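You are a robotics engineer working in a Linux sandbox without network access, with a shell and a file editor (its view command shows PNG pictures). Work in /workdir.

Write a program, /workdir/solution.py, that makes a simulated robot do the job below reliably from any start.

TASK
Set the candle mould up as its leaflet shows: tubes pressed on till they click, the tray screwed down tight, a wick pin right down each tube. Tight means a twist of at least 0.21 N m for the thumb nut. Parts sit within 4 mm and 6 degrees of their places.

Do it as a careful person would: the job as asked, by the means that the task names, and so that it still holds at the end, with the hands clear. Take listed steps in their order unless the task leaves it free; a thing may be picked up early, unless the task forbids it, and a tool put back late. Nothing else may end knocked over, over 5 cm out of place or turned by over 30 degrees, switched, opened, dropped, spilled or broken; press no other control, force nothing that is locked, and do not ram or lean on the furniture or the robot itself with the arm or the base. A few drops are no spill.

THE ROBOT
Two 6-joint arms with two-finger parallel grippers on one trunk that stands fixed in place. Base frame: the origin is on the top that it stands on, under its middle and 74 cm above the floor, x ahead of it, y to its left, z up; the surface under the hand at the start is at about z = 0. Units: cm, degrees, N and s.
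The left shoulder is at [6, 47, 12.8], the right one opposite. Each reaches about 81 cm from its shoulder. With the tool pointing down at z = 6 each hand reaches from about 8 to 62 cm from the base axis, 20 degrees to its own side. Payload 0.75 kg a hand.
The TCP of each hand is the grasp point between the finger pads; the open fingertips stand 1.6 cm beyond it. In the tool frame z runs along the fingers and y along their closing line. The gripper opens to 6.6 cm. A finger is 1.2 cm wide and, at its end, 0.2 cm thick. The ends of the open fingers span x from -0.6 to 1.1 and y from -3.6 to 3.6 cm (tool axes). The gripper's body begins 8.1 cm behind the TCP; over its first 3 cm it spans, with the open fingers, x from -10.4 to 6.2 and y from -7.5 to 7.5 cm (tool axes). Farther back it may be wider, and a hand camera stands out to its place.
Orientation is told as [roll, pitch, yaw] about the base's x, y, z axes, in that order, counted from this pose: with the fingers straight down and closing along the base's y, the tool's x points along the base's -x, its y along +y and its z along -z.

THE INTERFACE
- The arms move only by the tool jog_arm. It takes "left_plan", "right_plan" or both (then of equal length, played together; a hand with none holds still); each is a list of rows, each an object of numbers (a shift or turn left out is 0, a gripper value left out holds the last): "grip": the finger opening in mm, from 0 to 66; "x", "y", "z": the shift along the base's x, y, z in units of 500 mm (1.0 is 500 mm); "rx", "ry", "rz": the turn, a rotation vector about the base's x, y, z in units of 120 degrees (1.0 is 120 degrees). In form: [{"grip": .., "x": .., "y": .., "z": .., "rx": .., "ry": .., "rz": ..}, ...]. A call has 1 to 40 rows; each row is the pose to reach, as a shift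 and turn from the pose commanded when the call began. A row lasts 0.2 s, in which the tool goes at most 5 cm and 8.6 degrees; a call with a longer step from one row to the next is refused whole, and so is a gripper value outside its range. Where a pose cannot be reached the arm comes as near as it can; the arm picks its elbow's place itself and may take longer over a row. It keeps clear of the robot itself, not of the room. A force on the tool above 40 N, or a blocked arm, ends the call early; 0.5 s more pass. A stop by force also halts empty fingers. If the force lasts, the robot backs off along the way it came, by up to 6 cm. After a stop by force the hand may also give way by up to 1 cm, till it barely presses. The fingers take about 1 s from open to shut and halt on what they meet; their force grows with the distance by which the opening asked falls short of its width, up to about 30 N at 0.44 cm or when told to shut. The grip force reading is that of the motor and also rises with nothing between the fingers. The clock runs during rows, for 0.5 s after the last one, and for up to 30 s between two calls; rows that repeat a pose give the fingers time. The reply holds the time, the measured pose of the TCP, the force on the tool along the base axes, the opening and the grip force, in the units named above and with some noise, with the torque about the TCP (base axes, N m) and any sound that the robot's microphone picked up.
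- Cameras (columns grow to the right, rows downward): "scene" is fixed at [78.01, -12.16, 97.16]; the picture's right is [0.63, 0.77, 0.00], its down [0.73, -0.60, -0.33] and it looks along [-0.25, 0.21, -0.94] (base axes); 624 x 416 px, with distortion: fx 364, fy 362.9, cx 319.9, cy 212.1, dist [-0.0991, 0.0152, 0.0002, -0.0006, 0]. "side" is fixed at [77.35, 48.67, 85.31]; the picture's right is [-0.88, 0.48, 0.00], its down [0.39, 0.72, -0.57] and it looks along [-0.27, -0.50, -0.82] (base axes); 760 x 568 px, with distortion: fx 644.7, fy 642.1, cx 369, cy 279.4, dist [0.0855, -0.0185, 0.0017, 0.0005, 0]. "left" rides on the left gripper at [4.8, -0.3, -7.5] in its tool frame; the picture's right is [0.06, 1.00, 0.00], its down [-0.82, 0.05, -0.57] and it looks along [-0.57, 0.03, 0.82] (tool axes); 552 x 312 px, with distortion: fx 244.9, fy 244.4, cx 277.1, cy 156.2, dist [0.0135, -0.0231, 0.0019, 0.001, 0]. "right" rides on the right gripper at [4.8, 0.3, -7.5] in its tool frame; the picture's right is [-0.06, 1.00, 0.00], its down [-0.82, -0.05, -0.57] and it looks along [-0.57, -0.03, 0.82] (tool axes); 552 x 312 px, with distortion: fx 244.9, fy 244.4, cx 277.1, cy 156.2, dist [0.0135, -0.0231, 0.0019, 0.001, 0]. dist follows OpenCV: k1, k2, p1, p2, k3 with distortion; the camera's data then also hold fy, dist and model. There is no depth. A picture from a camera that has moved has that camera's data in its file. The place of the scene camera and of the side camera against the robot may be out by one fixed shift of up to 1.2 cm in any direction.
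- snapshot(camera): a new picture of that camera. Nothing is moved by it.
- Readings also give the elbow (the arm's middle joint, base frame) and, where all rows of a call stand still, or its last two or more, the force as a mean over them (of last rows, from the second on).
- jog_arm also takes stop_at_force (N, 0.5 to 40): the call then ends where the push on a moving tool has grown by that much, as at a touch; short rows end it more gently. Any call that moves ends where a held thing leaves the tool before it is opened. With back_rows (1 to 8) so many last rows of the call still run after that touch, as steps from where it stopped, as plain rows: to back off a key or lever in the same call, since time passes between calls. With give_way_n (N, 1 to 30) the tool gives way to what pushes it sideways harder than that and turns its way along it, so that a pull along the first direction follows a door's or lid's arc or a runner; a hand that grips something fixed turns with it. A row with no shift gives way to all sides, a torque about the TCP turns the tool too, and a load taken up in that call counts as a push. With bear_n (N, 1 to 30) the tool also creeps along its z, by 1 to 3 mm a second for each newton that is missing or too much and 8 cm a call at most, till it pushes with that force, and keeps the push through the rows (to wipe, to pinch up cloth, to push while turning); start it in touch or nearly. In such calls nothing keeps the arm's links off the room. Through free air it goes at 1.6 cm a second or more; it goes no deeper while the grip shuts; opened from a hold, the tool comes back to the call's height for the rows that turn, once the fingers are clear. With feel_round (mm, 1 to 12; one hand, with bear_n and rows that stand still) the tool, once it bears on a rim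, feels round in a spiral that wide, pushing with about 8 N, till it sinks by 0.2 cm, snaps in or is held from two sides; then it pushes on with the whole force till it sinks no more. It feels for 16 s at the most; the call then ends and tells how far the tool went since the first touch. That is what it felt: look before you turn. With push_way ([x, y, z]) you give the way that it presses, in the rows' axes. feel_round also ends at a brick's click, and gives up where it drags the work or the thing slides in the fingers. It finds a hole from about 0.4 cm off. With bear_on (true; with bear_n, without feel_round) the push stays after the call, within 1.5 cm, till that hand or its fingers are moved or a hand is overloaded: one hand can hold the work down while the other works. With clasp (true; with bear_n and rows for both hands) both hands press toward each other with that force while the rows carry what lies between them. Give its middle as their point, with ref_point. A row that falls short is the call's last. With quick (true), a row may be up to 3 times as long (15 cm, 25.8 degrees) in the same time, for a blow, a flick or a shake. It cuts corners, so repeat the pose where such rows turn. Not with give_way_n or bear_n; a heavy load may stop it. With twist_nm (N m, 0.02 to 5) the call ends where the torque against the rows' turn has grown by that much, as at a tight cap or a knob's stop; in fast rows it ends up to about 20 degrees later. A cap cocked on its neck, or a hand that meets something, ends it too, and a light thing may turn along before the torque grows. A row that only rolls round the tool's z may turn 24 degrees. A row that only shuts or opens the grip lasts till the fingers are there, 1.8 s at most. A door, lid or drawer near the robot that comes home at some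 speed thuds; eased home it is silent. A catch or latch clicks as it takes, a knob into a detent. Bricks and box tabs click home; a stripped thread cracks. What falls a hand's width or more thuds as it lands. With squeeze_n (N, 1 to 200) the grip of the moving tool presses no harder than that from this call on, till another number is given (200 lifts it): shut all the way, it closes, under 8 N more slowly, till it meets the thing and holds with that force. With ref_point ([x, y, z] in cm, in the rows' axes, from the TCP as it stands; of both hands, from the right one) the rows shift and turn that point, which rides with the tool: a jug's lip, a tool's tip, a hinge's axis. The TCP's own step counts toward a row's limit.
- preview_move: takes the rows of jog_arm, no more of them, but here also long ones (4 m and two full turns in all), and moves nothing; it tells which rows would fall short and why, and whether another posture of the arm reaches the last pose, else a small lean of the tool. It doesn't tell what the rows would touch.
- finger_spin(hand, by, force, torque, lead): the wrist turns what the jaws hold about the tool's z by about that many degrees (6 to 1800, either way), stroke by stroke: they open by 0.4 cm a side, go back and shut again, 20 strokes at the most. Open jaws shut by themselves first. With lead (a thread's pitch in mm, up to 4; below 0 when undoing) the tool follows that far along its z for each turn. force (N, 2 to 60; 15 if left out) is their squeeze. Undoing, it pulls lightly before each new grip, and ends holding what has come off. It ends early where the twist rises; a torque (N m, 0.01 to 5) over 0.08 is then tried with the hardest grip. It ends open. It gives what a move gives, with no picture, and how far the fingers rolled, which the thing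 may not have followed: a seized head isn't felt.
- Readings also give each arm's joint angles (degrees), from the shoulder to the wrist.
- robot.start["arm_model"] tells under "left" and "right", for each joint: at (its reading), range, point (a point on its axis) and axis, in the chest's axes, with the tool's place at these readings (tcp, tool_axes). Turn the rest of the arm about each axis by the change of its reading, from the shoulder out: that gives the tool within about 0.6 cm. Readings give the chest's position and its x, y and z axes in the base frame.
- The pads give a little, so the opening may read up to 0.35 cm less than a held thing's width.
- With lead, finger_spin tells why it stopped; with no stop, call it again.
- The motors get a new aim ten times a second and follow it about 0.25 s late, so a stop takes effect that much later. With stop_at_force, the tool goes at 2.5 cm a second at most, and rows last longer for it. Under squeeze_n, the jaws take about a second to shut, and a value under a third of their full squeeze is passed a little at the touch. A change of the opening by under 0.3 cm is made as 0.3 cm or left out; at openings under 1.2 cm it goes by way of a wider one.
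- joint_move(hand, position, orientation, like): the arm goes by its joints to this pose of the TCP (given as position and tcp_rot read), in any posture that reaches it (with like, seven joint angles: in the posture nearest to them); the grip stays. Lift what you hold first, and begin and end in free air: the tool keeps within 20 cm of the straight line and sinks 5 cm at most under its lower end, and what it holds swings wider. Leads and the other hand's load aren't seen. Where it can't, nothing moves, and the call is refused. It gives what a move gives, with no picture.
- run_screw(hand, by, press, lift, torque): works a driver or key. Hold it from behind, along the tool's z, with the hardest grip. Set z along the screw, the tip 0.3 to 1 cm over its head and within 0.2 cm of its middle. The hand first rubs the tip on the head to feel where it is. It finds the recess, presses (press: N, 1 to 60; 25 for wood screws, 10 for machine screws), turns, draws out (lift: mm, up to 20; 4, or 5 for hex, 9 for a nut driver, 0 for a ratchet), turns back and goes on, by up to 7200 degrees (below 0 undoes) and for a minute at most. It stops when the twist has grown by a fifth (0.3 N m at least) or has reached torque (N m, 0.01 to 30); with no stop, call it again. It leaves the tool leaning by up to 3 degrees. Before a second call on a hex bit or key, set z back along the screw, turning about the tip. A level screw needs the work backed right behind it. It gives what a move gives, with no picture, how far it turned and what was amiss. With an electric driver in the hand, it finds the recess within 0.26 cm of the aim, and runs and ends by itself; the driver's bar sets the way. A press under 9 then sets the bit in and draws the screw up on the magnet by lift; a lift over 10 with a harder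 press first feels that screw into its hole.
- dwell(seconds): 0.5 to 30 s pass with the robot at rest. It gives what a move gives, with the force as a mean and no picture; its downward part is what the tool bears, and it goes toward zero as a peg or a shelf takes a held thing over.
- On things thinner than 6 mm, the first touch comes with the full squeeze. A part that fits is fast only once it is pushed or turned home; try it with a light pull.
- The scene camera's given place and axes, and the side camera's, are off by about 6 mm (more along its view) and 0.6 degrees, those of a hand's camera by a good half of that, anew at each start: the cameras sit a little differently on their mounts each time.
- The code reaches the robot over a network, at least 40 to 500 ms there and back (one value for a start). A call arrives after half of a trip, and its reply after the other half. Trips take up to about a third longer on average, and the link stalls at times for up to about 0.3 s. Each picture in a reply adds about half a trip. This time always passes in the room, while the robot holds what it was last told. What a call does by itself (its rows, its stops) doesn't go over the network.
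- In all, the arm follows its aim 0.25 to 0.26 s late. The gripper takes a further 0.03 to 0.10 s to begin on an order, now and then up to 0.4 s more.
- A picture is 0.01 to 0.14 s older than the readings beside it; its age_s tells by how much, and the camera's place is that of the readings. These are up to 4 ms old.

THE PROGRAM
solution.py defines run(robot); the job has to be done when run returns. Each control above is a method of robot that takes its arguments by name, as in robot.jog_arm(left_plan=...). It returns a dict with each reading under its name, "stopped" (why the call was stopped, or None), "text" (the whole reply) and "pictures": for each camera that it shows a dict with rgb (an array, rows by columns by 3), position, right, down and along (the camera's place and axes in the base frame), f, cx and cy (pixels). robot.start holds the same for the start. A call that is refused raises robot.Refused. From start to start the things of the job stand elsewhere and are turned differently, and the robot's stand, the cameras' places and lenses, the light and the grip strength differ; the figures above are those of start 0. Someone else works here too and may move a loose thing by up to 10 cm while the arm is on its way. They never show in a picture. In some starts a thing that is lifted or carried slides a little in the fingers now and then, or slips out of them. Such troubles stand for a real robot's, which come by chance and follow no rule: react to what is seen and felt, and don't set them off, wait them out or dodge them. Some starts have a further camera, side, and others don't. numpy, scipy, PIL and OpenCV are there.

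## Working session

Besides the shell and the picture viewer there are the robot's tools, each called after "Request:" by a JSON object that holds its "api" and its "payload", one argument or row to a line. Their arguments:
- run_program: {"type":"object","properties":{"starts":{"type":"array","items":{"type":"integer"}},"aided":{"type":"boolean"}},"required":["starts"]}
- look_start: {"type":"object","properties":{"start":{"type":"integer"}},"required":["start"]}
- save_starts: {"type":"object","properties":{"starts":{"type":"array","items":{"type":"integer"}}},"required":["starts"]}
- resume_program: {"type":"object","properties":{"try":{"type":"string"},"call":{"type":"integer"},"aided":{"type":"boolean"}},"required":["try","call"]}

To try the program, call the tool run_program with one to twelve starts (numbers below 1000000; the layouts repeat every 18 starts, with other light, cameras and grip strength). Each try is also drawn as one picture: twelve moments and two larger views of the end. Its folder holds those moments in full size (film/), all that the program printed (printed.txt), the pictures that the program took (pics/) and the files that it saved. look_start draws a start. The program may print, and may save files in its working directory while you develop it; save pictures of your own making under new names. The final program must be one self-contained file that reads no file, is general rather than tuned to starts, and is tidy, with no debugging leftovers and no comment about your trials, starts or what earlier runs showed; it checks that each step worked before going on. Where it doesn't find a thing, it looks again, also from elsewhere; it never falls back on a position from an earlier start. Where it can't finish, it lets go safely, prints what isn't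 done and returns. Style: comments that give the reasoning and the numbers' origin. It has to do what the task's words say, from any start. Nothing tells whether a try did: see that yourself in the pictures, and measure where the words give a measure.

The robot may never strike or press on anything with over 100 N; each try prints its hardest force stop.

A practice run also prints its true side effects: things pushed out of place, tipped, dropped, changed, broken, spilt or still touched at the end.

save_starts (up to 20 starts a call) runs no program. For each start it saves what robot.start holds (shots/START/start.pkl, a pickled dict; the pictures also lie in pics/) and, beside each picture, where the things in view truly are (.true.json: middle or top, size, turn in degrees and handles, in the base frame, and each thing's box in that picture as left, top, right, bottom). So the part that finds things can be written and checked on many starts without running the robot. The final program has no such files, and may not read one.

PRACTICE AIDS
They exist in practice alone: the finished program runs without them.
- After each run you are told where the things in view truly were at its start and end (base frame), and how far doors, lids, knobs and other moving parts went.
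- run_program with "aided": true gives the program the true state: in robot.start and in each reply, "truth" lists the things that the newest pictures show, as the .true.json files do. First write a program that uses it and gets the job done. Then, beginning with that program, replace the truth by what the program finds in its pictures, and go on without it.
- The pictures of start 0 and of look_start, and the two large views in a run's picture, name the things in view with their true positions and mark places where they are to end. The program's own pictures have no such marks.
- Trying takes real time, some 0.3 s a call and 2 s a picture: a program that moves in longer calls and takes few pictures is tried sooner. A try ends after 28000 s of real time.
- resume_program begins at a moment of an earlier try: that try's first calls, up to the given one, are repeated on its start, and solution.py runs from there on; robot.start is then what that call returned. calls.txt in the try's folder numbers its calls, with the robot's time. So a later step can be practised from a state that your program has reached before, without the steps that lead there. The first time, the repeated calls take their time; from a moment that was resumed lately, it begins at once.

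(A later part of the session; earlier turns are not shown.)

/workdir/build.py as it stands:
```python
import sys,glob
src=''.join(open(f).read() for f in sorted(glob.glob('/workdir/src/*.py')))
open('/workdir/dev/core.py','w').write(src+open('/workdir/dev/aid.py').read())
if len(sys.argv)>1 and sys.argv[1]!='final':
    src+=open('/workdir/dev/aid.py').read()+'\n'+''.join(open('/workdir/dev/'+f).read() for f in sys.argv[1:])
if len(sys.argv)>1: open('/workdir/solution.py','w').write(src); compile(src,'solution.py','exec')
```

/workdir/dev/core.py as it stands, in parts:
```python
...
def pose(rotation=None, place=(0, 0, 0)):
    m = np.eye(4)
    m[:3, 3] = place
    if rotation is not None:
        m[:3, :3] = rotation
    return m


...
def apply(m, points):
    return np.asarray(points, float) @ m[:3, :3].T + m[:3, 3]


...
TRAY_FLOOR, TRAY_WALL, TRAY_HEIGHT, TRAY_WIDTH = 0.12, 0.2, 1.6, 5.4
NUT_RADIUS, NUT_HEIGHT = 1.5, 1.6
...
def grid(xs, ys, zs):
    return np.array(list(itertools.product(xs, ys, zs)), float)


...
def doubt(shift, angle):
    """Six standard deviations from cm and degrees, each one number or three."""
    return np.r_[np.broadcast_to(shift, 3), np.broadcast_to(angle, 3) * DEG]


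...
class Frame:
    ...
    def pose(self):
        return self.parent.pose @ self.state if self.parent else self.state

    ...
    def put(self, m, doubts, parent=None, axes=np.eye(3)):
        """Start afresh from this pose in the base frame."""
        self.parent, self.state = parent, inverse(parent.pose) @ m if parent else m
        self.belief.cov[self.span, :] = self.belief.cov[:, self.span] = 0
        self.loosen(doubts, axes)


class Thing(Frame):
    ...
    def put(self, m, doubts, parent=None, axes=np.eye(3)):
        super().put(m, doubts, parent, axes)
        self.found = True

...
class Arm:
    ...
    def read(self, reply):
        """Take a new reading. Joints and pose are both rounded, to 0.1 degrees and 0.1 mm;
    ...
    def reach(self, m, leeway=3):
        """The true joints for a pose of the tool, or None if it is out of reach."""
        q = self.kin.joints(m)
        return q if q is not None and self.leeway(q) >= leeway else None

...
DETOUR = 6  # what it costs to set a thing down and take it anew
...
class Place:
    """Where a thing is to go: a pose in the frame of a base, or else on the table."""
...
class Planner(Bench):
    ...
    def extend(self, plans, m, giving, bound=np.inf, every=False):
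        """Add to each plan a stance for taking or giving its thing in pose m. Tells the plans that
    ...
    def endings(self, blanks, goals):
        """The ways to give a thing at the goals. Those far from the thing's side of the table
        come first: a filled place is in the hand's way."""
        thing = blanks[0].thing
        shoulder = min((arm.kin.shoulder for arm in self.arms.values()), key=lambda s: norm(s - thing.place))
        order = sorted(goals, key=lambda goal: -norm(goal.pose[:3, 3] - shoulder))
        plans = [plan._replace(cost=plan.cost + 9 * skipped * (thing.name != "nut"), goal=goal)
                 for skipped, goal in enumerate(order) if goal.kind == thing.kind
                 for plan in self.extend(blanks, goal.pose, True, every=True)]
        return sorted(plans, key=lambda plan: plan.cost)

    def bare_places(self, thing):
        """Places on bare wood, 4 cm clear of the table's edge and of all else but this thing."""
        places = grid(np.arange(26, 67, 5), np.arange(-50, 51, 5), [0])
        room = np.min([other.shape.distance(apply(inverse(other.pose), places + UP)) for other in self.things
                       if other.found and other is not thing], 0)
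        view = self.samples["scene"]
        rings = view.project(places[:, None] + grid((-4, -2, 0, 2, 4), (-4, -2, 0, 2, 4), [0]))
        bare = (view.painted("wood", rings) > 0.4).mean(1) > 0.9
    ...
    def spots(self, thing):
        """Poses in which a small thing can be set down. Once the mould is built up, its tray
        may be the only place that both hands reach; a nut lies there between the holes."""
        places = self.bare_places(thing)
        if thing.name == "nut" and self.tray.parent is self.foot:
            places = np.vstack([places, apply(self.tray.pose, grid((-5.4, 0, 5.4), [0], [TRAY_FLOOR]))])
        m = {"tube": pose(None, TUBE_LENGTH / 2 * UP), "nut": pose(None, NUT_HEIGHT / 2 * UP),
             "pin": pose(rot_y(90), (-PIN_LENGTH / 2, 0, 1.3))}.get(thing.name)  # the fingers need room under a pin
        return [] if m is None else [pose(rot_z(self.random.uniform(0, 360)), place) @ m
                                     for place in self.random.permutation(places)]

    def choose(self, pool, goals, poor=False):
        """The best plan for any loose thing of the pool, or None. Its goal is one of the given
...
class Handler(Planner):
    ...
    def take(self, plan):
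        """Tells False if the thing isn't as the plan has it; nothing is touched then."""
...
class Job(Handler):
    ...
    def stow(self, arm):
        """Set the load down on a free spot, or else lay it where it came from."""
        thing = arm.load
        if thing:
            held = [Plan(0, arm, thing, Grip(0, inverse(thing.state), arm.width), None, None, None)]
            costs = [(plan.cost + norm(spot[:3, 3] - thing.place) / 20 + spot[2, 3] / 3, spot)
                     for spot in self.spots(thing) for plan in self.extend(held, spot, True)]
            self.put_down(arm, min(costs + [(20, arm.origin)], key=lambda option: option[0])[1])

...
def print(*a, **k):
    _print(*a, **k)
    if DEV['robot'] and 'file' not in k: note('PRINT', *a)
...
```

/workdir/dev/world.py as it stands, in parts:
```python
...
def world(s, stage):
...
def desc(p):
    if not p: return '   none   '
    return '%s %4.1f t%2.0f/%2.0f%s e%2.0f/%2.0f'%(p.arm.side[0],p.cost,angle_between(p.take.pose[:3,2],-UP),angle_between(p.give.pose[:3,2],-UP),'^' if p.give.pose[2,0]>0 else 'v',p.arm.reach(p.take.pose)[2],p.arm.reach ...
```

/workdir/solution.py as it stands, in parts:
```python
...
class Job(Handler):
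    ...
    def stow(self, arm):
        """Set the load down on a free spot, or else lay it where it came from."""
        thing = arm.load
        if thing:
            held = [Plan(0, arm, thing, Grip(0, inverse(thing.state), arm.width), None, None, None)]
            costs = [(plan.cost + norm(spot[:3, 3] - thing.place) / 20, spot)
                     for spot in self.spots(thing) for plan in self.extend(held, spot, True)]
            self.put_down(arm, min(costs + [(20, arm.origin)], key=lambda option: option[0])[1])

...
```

```bash
cd /workdir; python3 - <<'E'
def sub(f,a,b):
    s=open('src/'+f).read(); assert s.count(a)==1,(f,a,s.count(a)); open('src/'+f,'w').write(s.replace(a,b))
f='g_plan.py'
sub(f,'''                 for plan in self.extend(blanks, goal.pose, True, every=True)]
        return sorted(plans, key=lambda plan: plan.cost)
''','''                 for plan in self.extend(blanks, goal.pose, True, every=True)]
        plans.sort(key=lambda plan: plan.cost)
        # Once the mould is built up, its tray may be the only place that both hands reach.
        relays = [self.tray.pose @ pose(None, (x, 0, TRAY_FLOOR + NUT_HEIGHT / 2))
                  for x in np.arange(-5.4, 5.5, 1.8) if thing in self.nuts]
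        plans += [plan._replace(cost=plan.cost + DETOUR + onward.cost, goal=Place(None, spot))
                  for spot in relays for onward in self.extend(plans, spot, False)[:1]
                  for plan in self.extend(blanks, spot, True, every=True)]
        return sorted(plans, key=lambda plan: plan.cost)
''')
sub(f,'''        """Poses in which a small thing can be set down. Once the mould is built up, its tray
        may be the only place that both hands reach; a nut lies there between the holes."""
        places = self.bare_places(thing)
        if thing.name == "nut" and self.tray.parent is self.foot:
            places = np.vstack([places, apply(self.tray.pose, grid((-5.4, 0, 5.4), [0], [TRAY_FLOOR]))])
''','''        """Poses in which a small thing can be set down on the table."""
''')
sub(f,"for place in self.random.permutation(places)]","for place in self.random.permutation(self.bare_places(thing))]")
sub('i_job.py'," / 20 + spot[2, 3] / 3, spot)"," / 20, spot)")
E
python3 build.py; cd dev; cat > t43.py <<'E'
from world import *
import core
core.note=lambda *a: None
for s in map(int,sys.argv[1:]):
    j=world(s,1); out=[]; t0=time.time()
    for k in range(6):
        p=j.choose(j.nuts,[st for st in j.studs if not st.thing])
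        if not p: out.append('NONE'); break
        out.append(desc(p)+' %.1f/%.1f '%(p.take.cost,p.give.cost)+(str(p.goal.pose[:3,3].round()) if not p.goal.base else ''))
        p.thing.put(p.goal.pose,doubt(.01,.01),p.goal.base); p.goal.thing=p.thing
        if all(st.thing for st in j.studs): break
    print('%2d'%s,' | '.join(out[1:]),'%.0fs'%(time.time()-t0),flush=True)
E
python3 t43.py 1 5 7 8 10 13 15 16 17 0 4
```

```text
 1 l 11.2 t11/50v e71/66 1.2/7.2  17s
 5 l 21.1 t13/60v e62/34 1.4/15.7  13s
 7 l 17.7 t50/50v e66/39 4.1/10.9  17s
 8 l 28.0 t40/40^ e121/49 2.0/6.3 [55.  1. 12.] | r 11.9 t40/40v e48/76 10.1/0.0  21s
10 l 12.4 t21/60v e51/55 1.8/6.6  11s
13 l 14.7 t50/50v e55/62 3.8/8.2  15s
15 l 14.2 t50/50v e69/54 2.8/8.6  22s
16 l 18.6 t50/50v e42/66 8.6/7.2  17s
17 l 23.2 t20/20v e53/55 6.2/3.3 [44.  2. 12.] | r  7.3 t30/30^ e59/89 6.3/0.0  20s
 0 l 13.3 t50/50v e65/71 2.8/7.7  21s
 4 l 11.7 t50/50v e130/71 2.7/6.3  17s
```

```bash
cd /workdir; ls; ls src dev runs | head -150; wc -l src/*.py; cat build.py; cat q12.py 2>/dev/null || cat dev/q12.py
```

```text
build.py
dev
kin0.py
pics
runs
shots
solution.py
src
start0
view
dev:
005_start0.pkl
005_start11.pkl
007_start13.cal
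008_start0.cal
008_start7.cal
aid.py
ba0.py
core.py
crop.py
fingers.pkl
g.sh
p1.py
p2.py
p3.py
p4.py
probe_core.py
q1.py
q10.py
q11.py
q12.py
q13.py
q2.py
q3.py
q4.py
q5.py
q6.py
q7.py
q8.py
q9.py
show.py
t1.py
t10.py
t11.py
t12.py
t13.py
t14.py
t15.py
t16.py
t17.py
t18.py
t19.py
t2.py
t20.py
t21.py
t22.py
t23.py
t24.py
t25.py
t26.py
t27.py
t28.py
t29.py
t3.py
t30.py
t31.py
t32.py
t33.py
t34.py
t35.py
t36.py
t37.py
t38.py
t39.py
t4.py
t40.py
t41.py
t42.py
t43.py
t5.py
t6.py
t7.py
t8.py
t9.py
top.py
vis0.py
world.py

runs:
002_start0
003_start0
004_start0
004_start17
004_start3
005_start0
005_start11
006_start0
007_start0
007_start13
007_start7
008_start0
008_start7
009_start0
009_start9
010_start1
010_start12
010_start17
010_start4
010_start5
010_start8
011_start0
011_start12
012_start0
013_start0
014_start0
015_start0
016_start0
016_start1
016_start5
017_start1
018_start1
019_start1
019_start5
020_start0
020_start14
020_start5
020_start8
021_start0
021_start14
021_start3
021_start5
021_start8
022_start3
023_start3
024_start0
025_start14
026_start14
027_start14
028_start14
029_start14
030_start14
031_start14
032_start14
033_start14
034_start14
035_start14
036_start14
037_start0
037_start3
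037_start6
038_start18
038_start19
038_start20
038_start22
038_start23
038_start25
038_start26
038_start27
038_start28
038_start30
   176 src/a_geom.py
   251 src/b_shapes.py
   452 src/c_vision.py
   424 src/d_arm.py
   137 src/e_find.py
   133 src/f_bench.py
   192 src/g_plan.py
   213 src/h_hand.py
   302 src/i_job.py
  2280 total
import sys,glob
src=''.join(open(f).read() for f in sorted(glob.glob('/workdir/src/*.py')))
open('/workdir/dev/core.py','w').write(src+open('/workdir/dev/aid.py').read())
if len(sys.argv)>1 and sys.argv[1]!='final':
    src+=open('/workdir/dev/aid.py').read()+'\n'+''.join(open('/workdir/dev/'+f).read() for f in sys.argv[1:])
if len(sys.argv)>1: open('/workdir/solution.py','w').write(src); compile(src,'solution.py','exec')
def run(robot):
    full(robot)
```

```bash
cd /workdir; cat src/a_geom.py src/b_shapes.py
```

```text
"""Set the candle mould up: tubes, tray, thumb nuts, wick pins, in the leaflet's order."""
import collections
import contextlib
import copy
import functools
import itertools
import math

import cv2
import numpy as np
from scipy.linalg import block_diag
from scipy.spatial.distance import cdist
from scipy.spatial.transform import Rotation

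# ---------------------------------------------------------------------------------------------
# Geometry. Lengths are in cm, angles in degrees, poses are 4x4 matrices. Small corrections are
# 6-vectors: a shift, then a rotation vector in radians.
# ---------------------------------------------------------------------------------------------
UP = np.array([0.0, 0.0, 1.0])
DEG = math.pi / 180


def rot_x(a):
    c, s = math.cos(a * DEG), math.sin(a * DEG)
    return np.array([[1, 0, 0], [0, c, -s], [0, s, c]])


def rot_y(a):
    c, s = math.cos(a * DEG), math.sin(a * DEG)
    return np.array([[c, 0, s], [0, 1, 0], [-s, 0, c]])


def rot_z(a):
    c, s = math.cos(a * DEG), math.sin(a * DEG)
    return np.array([[c, -s, 0], [s, c, 0], [0, 0, 1]])


def turn(vector):
    return cv2.Rodrigues(np.array(vector, float))[0]


def turn_vector(rotation):
    return Rotation.from_matrix(rotation).as_rotvec()


def pose(rotation=None, place=(0, 0, 0)):
    m = np.eye(4)
    m[:3, 3] = place
    if rotation is not None:
        m[:3, :3] = rotation
    return m


def inverse(m):
    return pose(m[:3, :3].T, -m[:3, :3].T @ m[:3, 3])


def apply(m, points):
    return np.asarray(points, float) @ m[:3, :3].T + m[:3, 3]


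def shifted(m, by):
    return pose(m[:3, :3], m[:3, 3] + by)


def nudge(v):
    return pose(turn(v[3:]), v[:3])


def norm(v):
    return float(np.linalg.norm(v))


def unit(v):
    return np.asarray(v, float) / max(norm(v), 1e-9)


def heading(v):
    return math.degrees(math.atan2(v[1], v[0]))


def wrap(a):
    return (a + 180) % 360 - 180


def angle_between(a, b):
    return math.degrees(math.acos(np.clip(unit(a) @ unit(b), -1, 1)))


def swing(a, b):
    """The smallest rotation that takes direction a to direction b."""
    return turn(unit(np.cross(a, b)) * angle_between(a, b) * DEG)


def blend(a, b, t):
    """The pose a fraction t of the straight way from a to b."""
    by = turn(turn_vector(b[:3, :3] @ a[:3, :3].T) * t)
    return pose(by @ a[:3, :3], a[:3, 3] + t * (b[:3, 3] - a[:3, 3]))


def apart(a, b):
    """Distance and angle between two poses."""
    cosine = (np.trace(a[:3, :3].T @ b[:3, :3]) - 1) / 2
    return norm(a[:3, 3] - b[:3, 3]), math.degrees(math.acos(np.clip(cosine, -1, 1)))


def twists(m):
    """6x6: what a small correction in frame m does, as a shift and turn about the origin."""
    r = m[:3, :3]
    return np.block([[r, np.cross(m[:3, 3], r.T).T], [np.zeros((3, 3)), r]])


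# ---------------------------------------------------------------------------------------------
# Kinematics. The lengths are those of robot.start["arm_model"] with all joints wound back to
# zero; the third of its seven joints has no travel and is left out.
# ---------------------------------------------------------------------------------------------
DOWN = np.diag([-1.0, 1.0, -1.0])  # the tool's axes at roll, pitch, yaw = 0
UPPER_ARM = np.array([5.955, 0.0, 30.0])
FOREARM, WRIST_TO_TCP = 30.0, 19.97
REAL_JOINTS = [0, 1, 3, 4, 5, 6]


def leaning(azimuth, tilt, roll=0):
    """Tool axes with the fingers `tilt` off straight down, toward `azimuth`. At roll 0 the
    camera is on the lower side and looks outward, at roll 180 it is on top and looks down."""
    return rot_z(azimuth) @ rot_y(-tilt) @ DOWN @ rot_z(roll)


class Kinematics:
    def __init__(self, model, chest):
        self.shoulder = np.array(chest) + model["point"][1]
        self.sense = round(model["axis"][0][2])  # the left arm's rolling joints are mirrored
        self.limits = np.array(model["range"])[REAL_JOINTS]

    def links(self, q):
        """The tool's pose, the elbow, the wrist and the six joints' axes."""
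        waist = rot_z(self.sense * q[0])
        upper = waist @ rot_y(q[1])
        fore = upper @ rot_y(q[2])
        rolled = fore @ rot_z(self.sense * q[3])
        tool = rolled @ rot_y(q[4]) @ rot_z(self.sense * q[5])
        elbow = self.shoulder + upper @ UPPER_ARM
        wrist = elbow + fore[:, 2] * FOREARM
        axes = (self.sense * UP, waist[:, 1], waist[:, 1], self.sense * fore[:, 2], rolled[:, 1],
                self.sense * tool[:, 2])
        return pose(tool, wrist + tool[:, 2] * WRIST_TO_TCP), elbow, wrist, axes

    def forward(self, q):
        return self.links(q)[0]

    def joint_twists(self, q):
        """6x6: the shift and turn about the origin for a radian of each joint."""
        _, elbow, wrist, axes = self.links(q)
        points = np.array([self.shoulder, self.shoulder, elbow, wrist, wrist, wrist])
        return np.vstack([np.cross(points, axes).T, np.transpose(axes)])

    def joints(self, m):
        """The joints for a pose, limits aside, or None if it is too far. The elbow is always up
        and the wrist bent forward: so the answer is unique and no path crosses a singularity."""
        w = m[:3, 3] - m[:3, 2] * WRIST_TO_TCP - self.shoulder
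        upper, crook = math.hypot(UPPER_ARM[0], UPPER_ARM[2]), heading(UPPER_ARM[::-2])
        cosine = (w @ w - upper ** 2 - FOREARM ** 2) / (2 * upper * FOREARM)
        if abs(cosine) > 1:
            return None
        bend = math.acos(cosine)
        rise = (math.atan2(math.hypot(w[0], w[1]), w[2])
                - math.atan2(FOREARM * math.sin(bend), upper + FOREARM * cosine))
        waist, shoulder, elbow = heading(w), rise / DEG - crook, bend / DEG + crook
        n = (rot_z(waist) @ rot_y(shoulder + elbow)).T @ m[:3, :3]
        pitch, s = math.acos(max(-1, min(1, n[2, 2]))) / DEG, self.sense
        return np.array([s * waist, shoulder, elbow, s * heading(n[:, 2]), pitch,
                         s * heading((-n[2, 0], n[2, 1]))])

    def leeway(self, q):
        """Degrees to the nearest joint limit, the stretched elbow (at 11) or the straight wrist."""
        return min((q - self.limits[:, 0]).min(), (self.limits[:, 1] - q).min(), q[2] - 16, q[4] - 10)


# ---------------------------------------------------------------------------------------------
# Shapes: boxes and upright cylinders. They serve three ends: the edges that a picture should
# show, what hides them, and what the arms have to keep clear of.
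# ---------------------------------------------------------------------------------------------
class Shape:
    STEP = 0.4  # between the points along an edge: 3 to 10 pixels in a hand camera

    def __init__(self, paint=None, spots=(), bore=0.0):
        self.paint, self.spots = paint, np.reshape(spots, (-1, 3))  # points that have that colour
        self.bore = bore  # the radius of the hole through its cylinder
        self.points, self.steps = np.zeros((0, 3)), np.zeros((0, 3))
        self.boxes, self.cylinders, self.outlined = [], [], []

    def _add(self, points, steps):
        self.points, self.steps = np.vstack([self.points, points]), np.vstack([self.steps, steps])

    def line(self, a, b, step=STEP):
        a, b = np.array(a, float), np.array(b, float)
        n = max(1, round(norm(b - a) / step))
        self._add(a + (np.arange(n)[:, None] + 0.5) / n * (b - a), np.tile((b - a) / n, (n, 1)))

    def ring(self, x, y, z, radius):
        n = max(10, round(2 * math.pi * radius / 0.3))
        a = np.arange(n) * 2 * math.pi / n
        out = np.c_[np.cos(a), np.sin(a), 0 * a] * radius
        self._add(out + (x, y, z), np.cross(UP, out) * 2 * math.pi / n)

    def outline(self, x0, x1, y0, y1, z):
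        corners = [(x0, y0, z), (x1, y0, z), (x1, y1, z), (x0, y1, z)]
        for a, b in zip(corners, corners[1:] + corners[:1]):
            self.line(a, b)

    def box(self, low, high, edges=True):
        self.boxes.append((np.array(low, float), np.array(high, float)))
        if edges:  # but not the lower ones, which shadows blur
            self.outline(low[0], high[0], low[1], high[1], high[2])
            for x, y in itertools.product((low[0], high[0]), (low[1], high[1])):
                self.line((x, y, low[2]), (x, y, high[2]))

    def cylinder(self, x, y, z0, z1, radius, top_radius=None, rims=(True, True)):
        top_radius = top_radius or radius
        self.cylinders.append((x, y, z0, z1, min(radius, top_radius)))
        self.outlined.append((x, y, z0, z1, radius, top_radius))
        for wanted, z, r in zip(rims, (z0, z1), (radius, top_radius)):
            if wanted:
                self.ring(x, y, z, r)

    def edges(self, eye):
        """Points on the edges and the steps along them; a cylinder's outline follows the eye."""
        points, steps = [self.points], [self.steps]
        for x, y, z0, z1, r0, r1 in self.outlined:
            toward = math.atan2(eye[1] - y, eye[0] - x)
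            aside = math.acos(r0 / max(r0, math.hypot(eye[0] - x, eye[1] - y)))
            n = max(2, round((z1 - z0) / 0.3))
            t = (np.arange(n) + 0.5) / n
            r = r0 + (r1 - r0) * t
            for a in (toward + aside, toward - aside):
                points.append(np.c_[x + r * math.cos(a), y + r * math.sin(a), z0 + (z1 - z0) * t])
                steps.append(np.tile(UP * (z1 - z0) / n, (n, 1)))
        return np.vstack(points), np.vstack(steps)

    def hides(self, points, eye, grow):
        """Which points lie behind the shape, grown by `grow`, as seen from the eye."""
        d = eye - points
        d[np.abs(d) < 1e-9] = 1e-9
        hidden = np.zeros(len(points), bool)
        for low, high in self.boxes:
            rim = np.maximum(grow, (low - high) / 4)
            a, b = (low - rim - points) / d, (high + rim - points) / d
            hidden |= np.minimum(a, b).max(1).clip(0) < np.maximum(a, b).min(1).clip(None, 1)
        flat = (d[:, :2] ** 2).sum(1)
        for x, y, z0, z1, r in self.cylinders:
            o = points[:, :2] - (x, y)
            middle = -(o * d[:, :2]).sum(1) / flat
            half, free = (np.sqrt((middle ** 2 - ((o * o).sum(1) - radius ** 2) / flat).clip(0))
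                          for radius in (r + grow, max(0, self.bore - grow) * (self.bore > 0)))
            a, b = (z0 - grow - points[:, 2]) / d[:, 2], (z1 + grow - points[:, 2]) / d[:, 2]
            enters = np.maximum(middle - half, np.minimum(a, b)).clip(0)
            leaves = np.minimum(middle + half, np.maximum(a, b)).clip(None, 1)
            hidden |= (enters < leaves) & ((enters < middle - free) | (leaves > middle + free))
        return hidden

    def distance(self, points):
        """From each point to the shape; below 0 inside."""
        best = np.full(len(points), np.inf)
        gaps = [np.abs(points - (low + high) / 2) - (high - low) / 2 for low, high in self.boxes]
        gaps += [np.c_[np.hypot(points[:, 0] - x, points[:, 1] - y) - r,
                       np.abs(points[:, 2] - (z0 + z1) / 2) - (z1 - z0) / 2]
                 for x, y, z0, z1, r in self.cylinders]
        for gap in gaps:
            outside = np.sqrt((gap.clip(0) ** 2).sum(1))
            best = np.minimum(best, outside + gap.max(1).clip(None, 0))
        return best

    def balls(self):
        """The shape as rows of x, y, z, radius, for when it is carried."""
        rows = [np.c_[self.points[::3], np.full(len(self.points[::3]), 0.05)]]
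        for x, y, z0, z1, r in self.cylinders:
            rows += [[x, y, z, r] for z in np.arange(z0 + r, z1 - r, max(r, 0.8))]
        return np.vstack(rows)

    def bounds(self):
        """The middle and radius of a ball that holds the shape."""
        ends = [c for box in self.boxes for c in box]
        for x, y, z0, z1, r in self.cylinders:
            ends += [(x - r, y - r, z0), (x + r, y + r, z1)]
        low, high = np.min(ends or self.points, 0), np.max(ends or self.points, 0)
        return (low + high) / 2, norm(high - low) / 2


# The parts' sizes, measured by fitting these shapes to close pictures from the hand cameras.
# Long parts lie along their x; z is up and starts at the underside, but at a tube's middle.
PLATE_TOP, PLUG_TOP, POST_TOP, STUD_TOP = 1.4, 2.5, 11.0, 13.1
POST_X, STUD_RADIUS = 13.1, 0.39
THREAD_TOP, THREAD_END, PITCH = 12.2, 11.4, 0.125  # for a nut's underside; above, the stud is plain
SEATS = ((-7.86, "slim"), (-2.83, "stout"), (2.83, "stout"), (7.86, "slim"))
TUBE_RADIUS = {"slim": 1.4, "stout": 2.05}
TUBE_LENGTH, TUBE_WALL, TUBE_TOP = 9.5, 0.22, 11.15  # the top, once it has clicked home
TRAY_FLOOR, TRAY_WALL, TRAY_HEIGHT, TRAY_WIDTH = 0.12, 0.2, 1.6, 5.4
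NUT_RADIUS, NUT_HEIGHT = 1.5, 1.6
PIN_LENGTH, PIN_HEAD, PIN_HEAD_RADIUS = 11.9, 2.4, 0.64
BOARD_TOP, PEG_TOP, BLOCK_TOP = 0.9, 2.5, 5.4
PEGS = ((4.5, -4.5, "stout"), (-4.5, 4.5, "stout"), (4.5, 4.5, "slim"), (-4.5, -4.5, "slim"))
PIN_HOLES = [(x, 4.5) for x in (-6.6, -2.2, 2.2, 6.6)]
LEAFLET_LEAN, LEAFLET_WIDTH, LEAFLET_HEIGHT = 30.0, 42.2, 30.9


def grid(xs, ys, zs):
    return np.array(list(itertools.product(xs, ys, zs)), float)


def around(radius, zs):
    return np.array([rot_z(a + 97 * z) @ (radius, 0, z) for z in zs for a in range(0, 360, 45)])


def foot_shape():
    s = Shape("green", grid(np.linspace(-13, 13, 9), (-2.7, 2.7), [PLATE_TOP]))
    s.box((-14.5, -3.5, 0), (14.5, 3.5, PLATE_TOP))
    for x in (-POST_X, POST_X):
        s.cylinder(x, 0, PLATE_TOP, POST_TOP, 0.7)
        s.cylinder(x, 0, POST_TOP, STUD_TOP, STUD_RADIUS, rims=(False, True))
    for x, kind in SEATS:
        s.cylinder(x, 0, PLATE_TOP, PLUG_TOP, TUBE_RADIUS[kind] - 0.3, TUBE_RADIUS[kind] - 0.42)
    return s


def tube_shape(kind):
    s = Shape("steel", around(TUBE_RADIUS[kind], np.linspace(-4, 4, 6)), TUBE_RADIUS[kind] - TUBE_WALL)
    s.cylinder(0, 0, -TUBE_LENGTH / 2, TUBE_LENGTH / 2, TUBE_RADIUS[kind])
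    for z in (-TUBE_LENGTH / 2, TUBE_LENGTH / 2):
        s.ring(0, 0, z, s.bore)
    return s


def tray_shape():
    s, w = Shape("copper", grid(np.linspace(-14, 14, 12), (-1.9, 1.9), [TRAY_FLOOR])), TRAY_WIDTH / 2
    s.box((-14.6, -w, 0), (14.6, w, TRAY_FLOOR), edges=False)
    s.outline(-14.6, 14.6, -w, w, TRAY_FLOOR / 2)
    s.outline(-10.03, 10.03, 0.04 - w, w - 0.04, TRAY_HEIGHT)
    for side in (-1, 1):
        s.box((-10.07, side * (w - 0.06) - 0.06, 0), (10.07, side * (w - 0.06) + 0.06, TRAY_HEIGHT), False)
        s.box((side * 10.01 - 0.06, -w, 0), (side * 10.01 + 0.06, w, TRAY_HEIGHT), False)
        s.ring(side * POST_X, 0, TRAY_FLOOR, 0.48)
        for x, kind in SEATS:
            y, radius = (1.19, 0.6) if kind == "stout" else (0.81, 0.3)
            s.ring(x, side * y, TRAY_FLOOR, radius)
    for x, _ in SEATS:
        s.ring(x, 0, TRAY_FLOOR, 0.2)
    return s


def nut_shape():
    s = Shape("brass", np.r_[around(0.95, (-NUT_HEIGHT / 2, NUT_HEIGHT / 2)), around(NUT_RADIUS, [0])], 0.4)
    s.cylinder(0, 0, -NUT_HEIGHT / 2, NUT_HEIGHT / 2, NUT_RADIUS)
    for z in (-NUT_HEIGHT / 2, NUT_HEIGHT / 2):
        s.ring(0, 0, z, s.bore)
    return s


def pin_shape():
    s = Shape("black", around(PIN_HEAD_RADIUS, (PIN_LENGTH - 0.6, PIN_LENGTH - 1.5)))
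    neck, chamfer = PIN_LENGTH - PIN_HEAD, 0.22
    s.cylinder(0, 0, 0, neck, 0.14, rims=(False, False))
    s.cylinder(0, 0, neck, PIN_LENGTH, PIN_HEAD_RADIUS - chamfer / 2)
    s.outlined.pop()  # its ends are narrower than its outline
    s.cylinder(0, 0, neck + chamfer, PIN_LENGTH - chamfer, PIN_HEAD_RADIUS)
    return s


def tube_board_shape():
    s = Shape("slate", grid((-7.5, -2, 2, 7.5), (-7.5, -2, 2, 7.5), [BOARD_TOP]))
    s.box((-8.5, -8.5, 0), (8.5, 8.5, BOARD_TOP))
    for x, y, kind in PEGS:
        s.cylinder(x, y, BOARD_TOP, PEG_TOP, TUBE_RADIUS[kind] - 0.4)
    return s


def pin_board_shape():
    s = Shape("slate", grid((-8, -3, 3, 8), (-7, -4, -1, 2, 7), [BOARD_TOP]))
    s.box((-9, -8, 0), (9, 8, BOARD_TOP))
    s.box((-8.4, 3, BOARD_TOP), (8.4, 6, BLOCK_TOP))
    return s


def leaflet_shape():
    """The sheet in its own x-z plane, its lower edge on x; the prop lies behind it, at +y."""
    s, w = Shape("paper", grid(np.linspace(-20, 20, 7), [0], np.linspace(1.5, 30, 5))), LEAFLET_WIDTH / 2
    s.box((-w, 0, 0), (w, 0.01, LEAFLET_HEIGHT), edges=False)
    corners = [(-w, 0, 0.65), (w, 0, 0.65), (w, 0, LEAFLET_HEIGHT), (-w, 0, LEAFLET_HEIGHT)]
    for a, b in zip(corners, corners[1:] + corners[:1]):
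        s.line(a, b, step=1)
    return s


OPEN = 6.6
# The hand as balls (x, y, z, radius) in the tool's frame, from the sizes given for the gripper
# and from side views of it. A finger's y counts outward from its gripping face.
FINGER_BALLS = np.array(
    [(x, 0.15, 1.45, 0.15) for x in (-0.05, 0.4, 0.8)]
    + [(x, 0.3, 0.6, 0.3) for x in (-0.2, 0.3, 0.85)]
    + [(-0.4, 0.6, -0.6, 0.55), (0.9, 0.6, -0.6, 0.55), (-0.7, 1, -2, 0.85), (1, 1, -2, 0.85),
       (-0.9, 1.45, -3.7, 1.2), (1.4, 1.45, -3.7, 1.2), (-1.2, 1.9, -5.8, 1.6), (1.5, 1.9, -5.8, 1.6)])
BODY_BALLS = np.array(
    [(x, y, -9.1, 1.4) for x in (-1, 1) for y in np.linspace(-6.4, 6.4, 7)]  # the rail
    + [(x, y, z, 1.8) for x, z in ((-8.9, -11.1), (-6.8, -12.1)) for y in (-1.1, 1.1)]  # housing
    + [(4.8, 0, -8.9, 1.5), (-4, 0, -13, 1.6)]  # the camera; the housing's bracket
    + [(-0.5, 0, -12.5, 3.3), (0, 0, -16, 3.4), (0, 0, -20, 3.8)])  # motor and wrist


def hand_balls(opening):
    finger = FINGER_BALLS + (0, opening / 2, 0, 0)
    return np.vstack([finger, finger * (1, -1, 1, 1), BODY_BALLS])


def fingers_shape():
    """The edges of the open fingers that their own camera sees: tip, inner and outer outline."""
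    s = Shape()
    for side in (-1, 1):
        for a, b in (((0.85, 0.01, 1.61), (0.2, 0, 1.6)), ((-0.2, 0.02, 1.37), (-2.05, 0.54, -3.68)),
                     ((0.92, 0.3, 1.35), (1.72, 2.06, -2.67))):
            s.line(*(np.array([a, b]) + (0, OPEN / 2, 0)) * (1, side, 1), step=0.15)
    return s


def finger_outlines(opening):
    """Corners of the convex pieces that each finger covers in its own hand's picture."""
    tip = [(0.9, 0, 1.6), (-0.14, 0, 1.55), (0.9, 0.25, 1.55), (1.85, 2.3, -3.2), (-2.6, 0.55, -5.7)]
    body = [(2.25, 0.9, -3.6), (2.25, 8, -3.6), (-2.6, 0.55, -5.7), (-2.6, 8, -5.7)]
    return [(np.array(piece) + (0, opening / 2, 0)) * (1, side, 1) for side in (-1, 1) for piece in (tip, body)]
```

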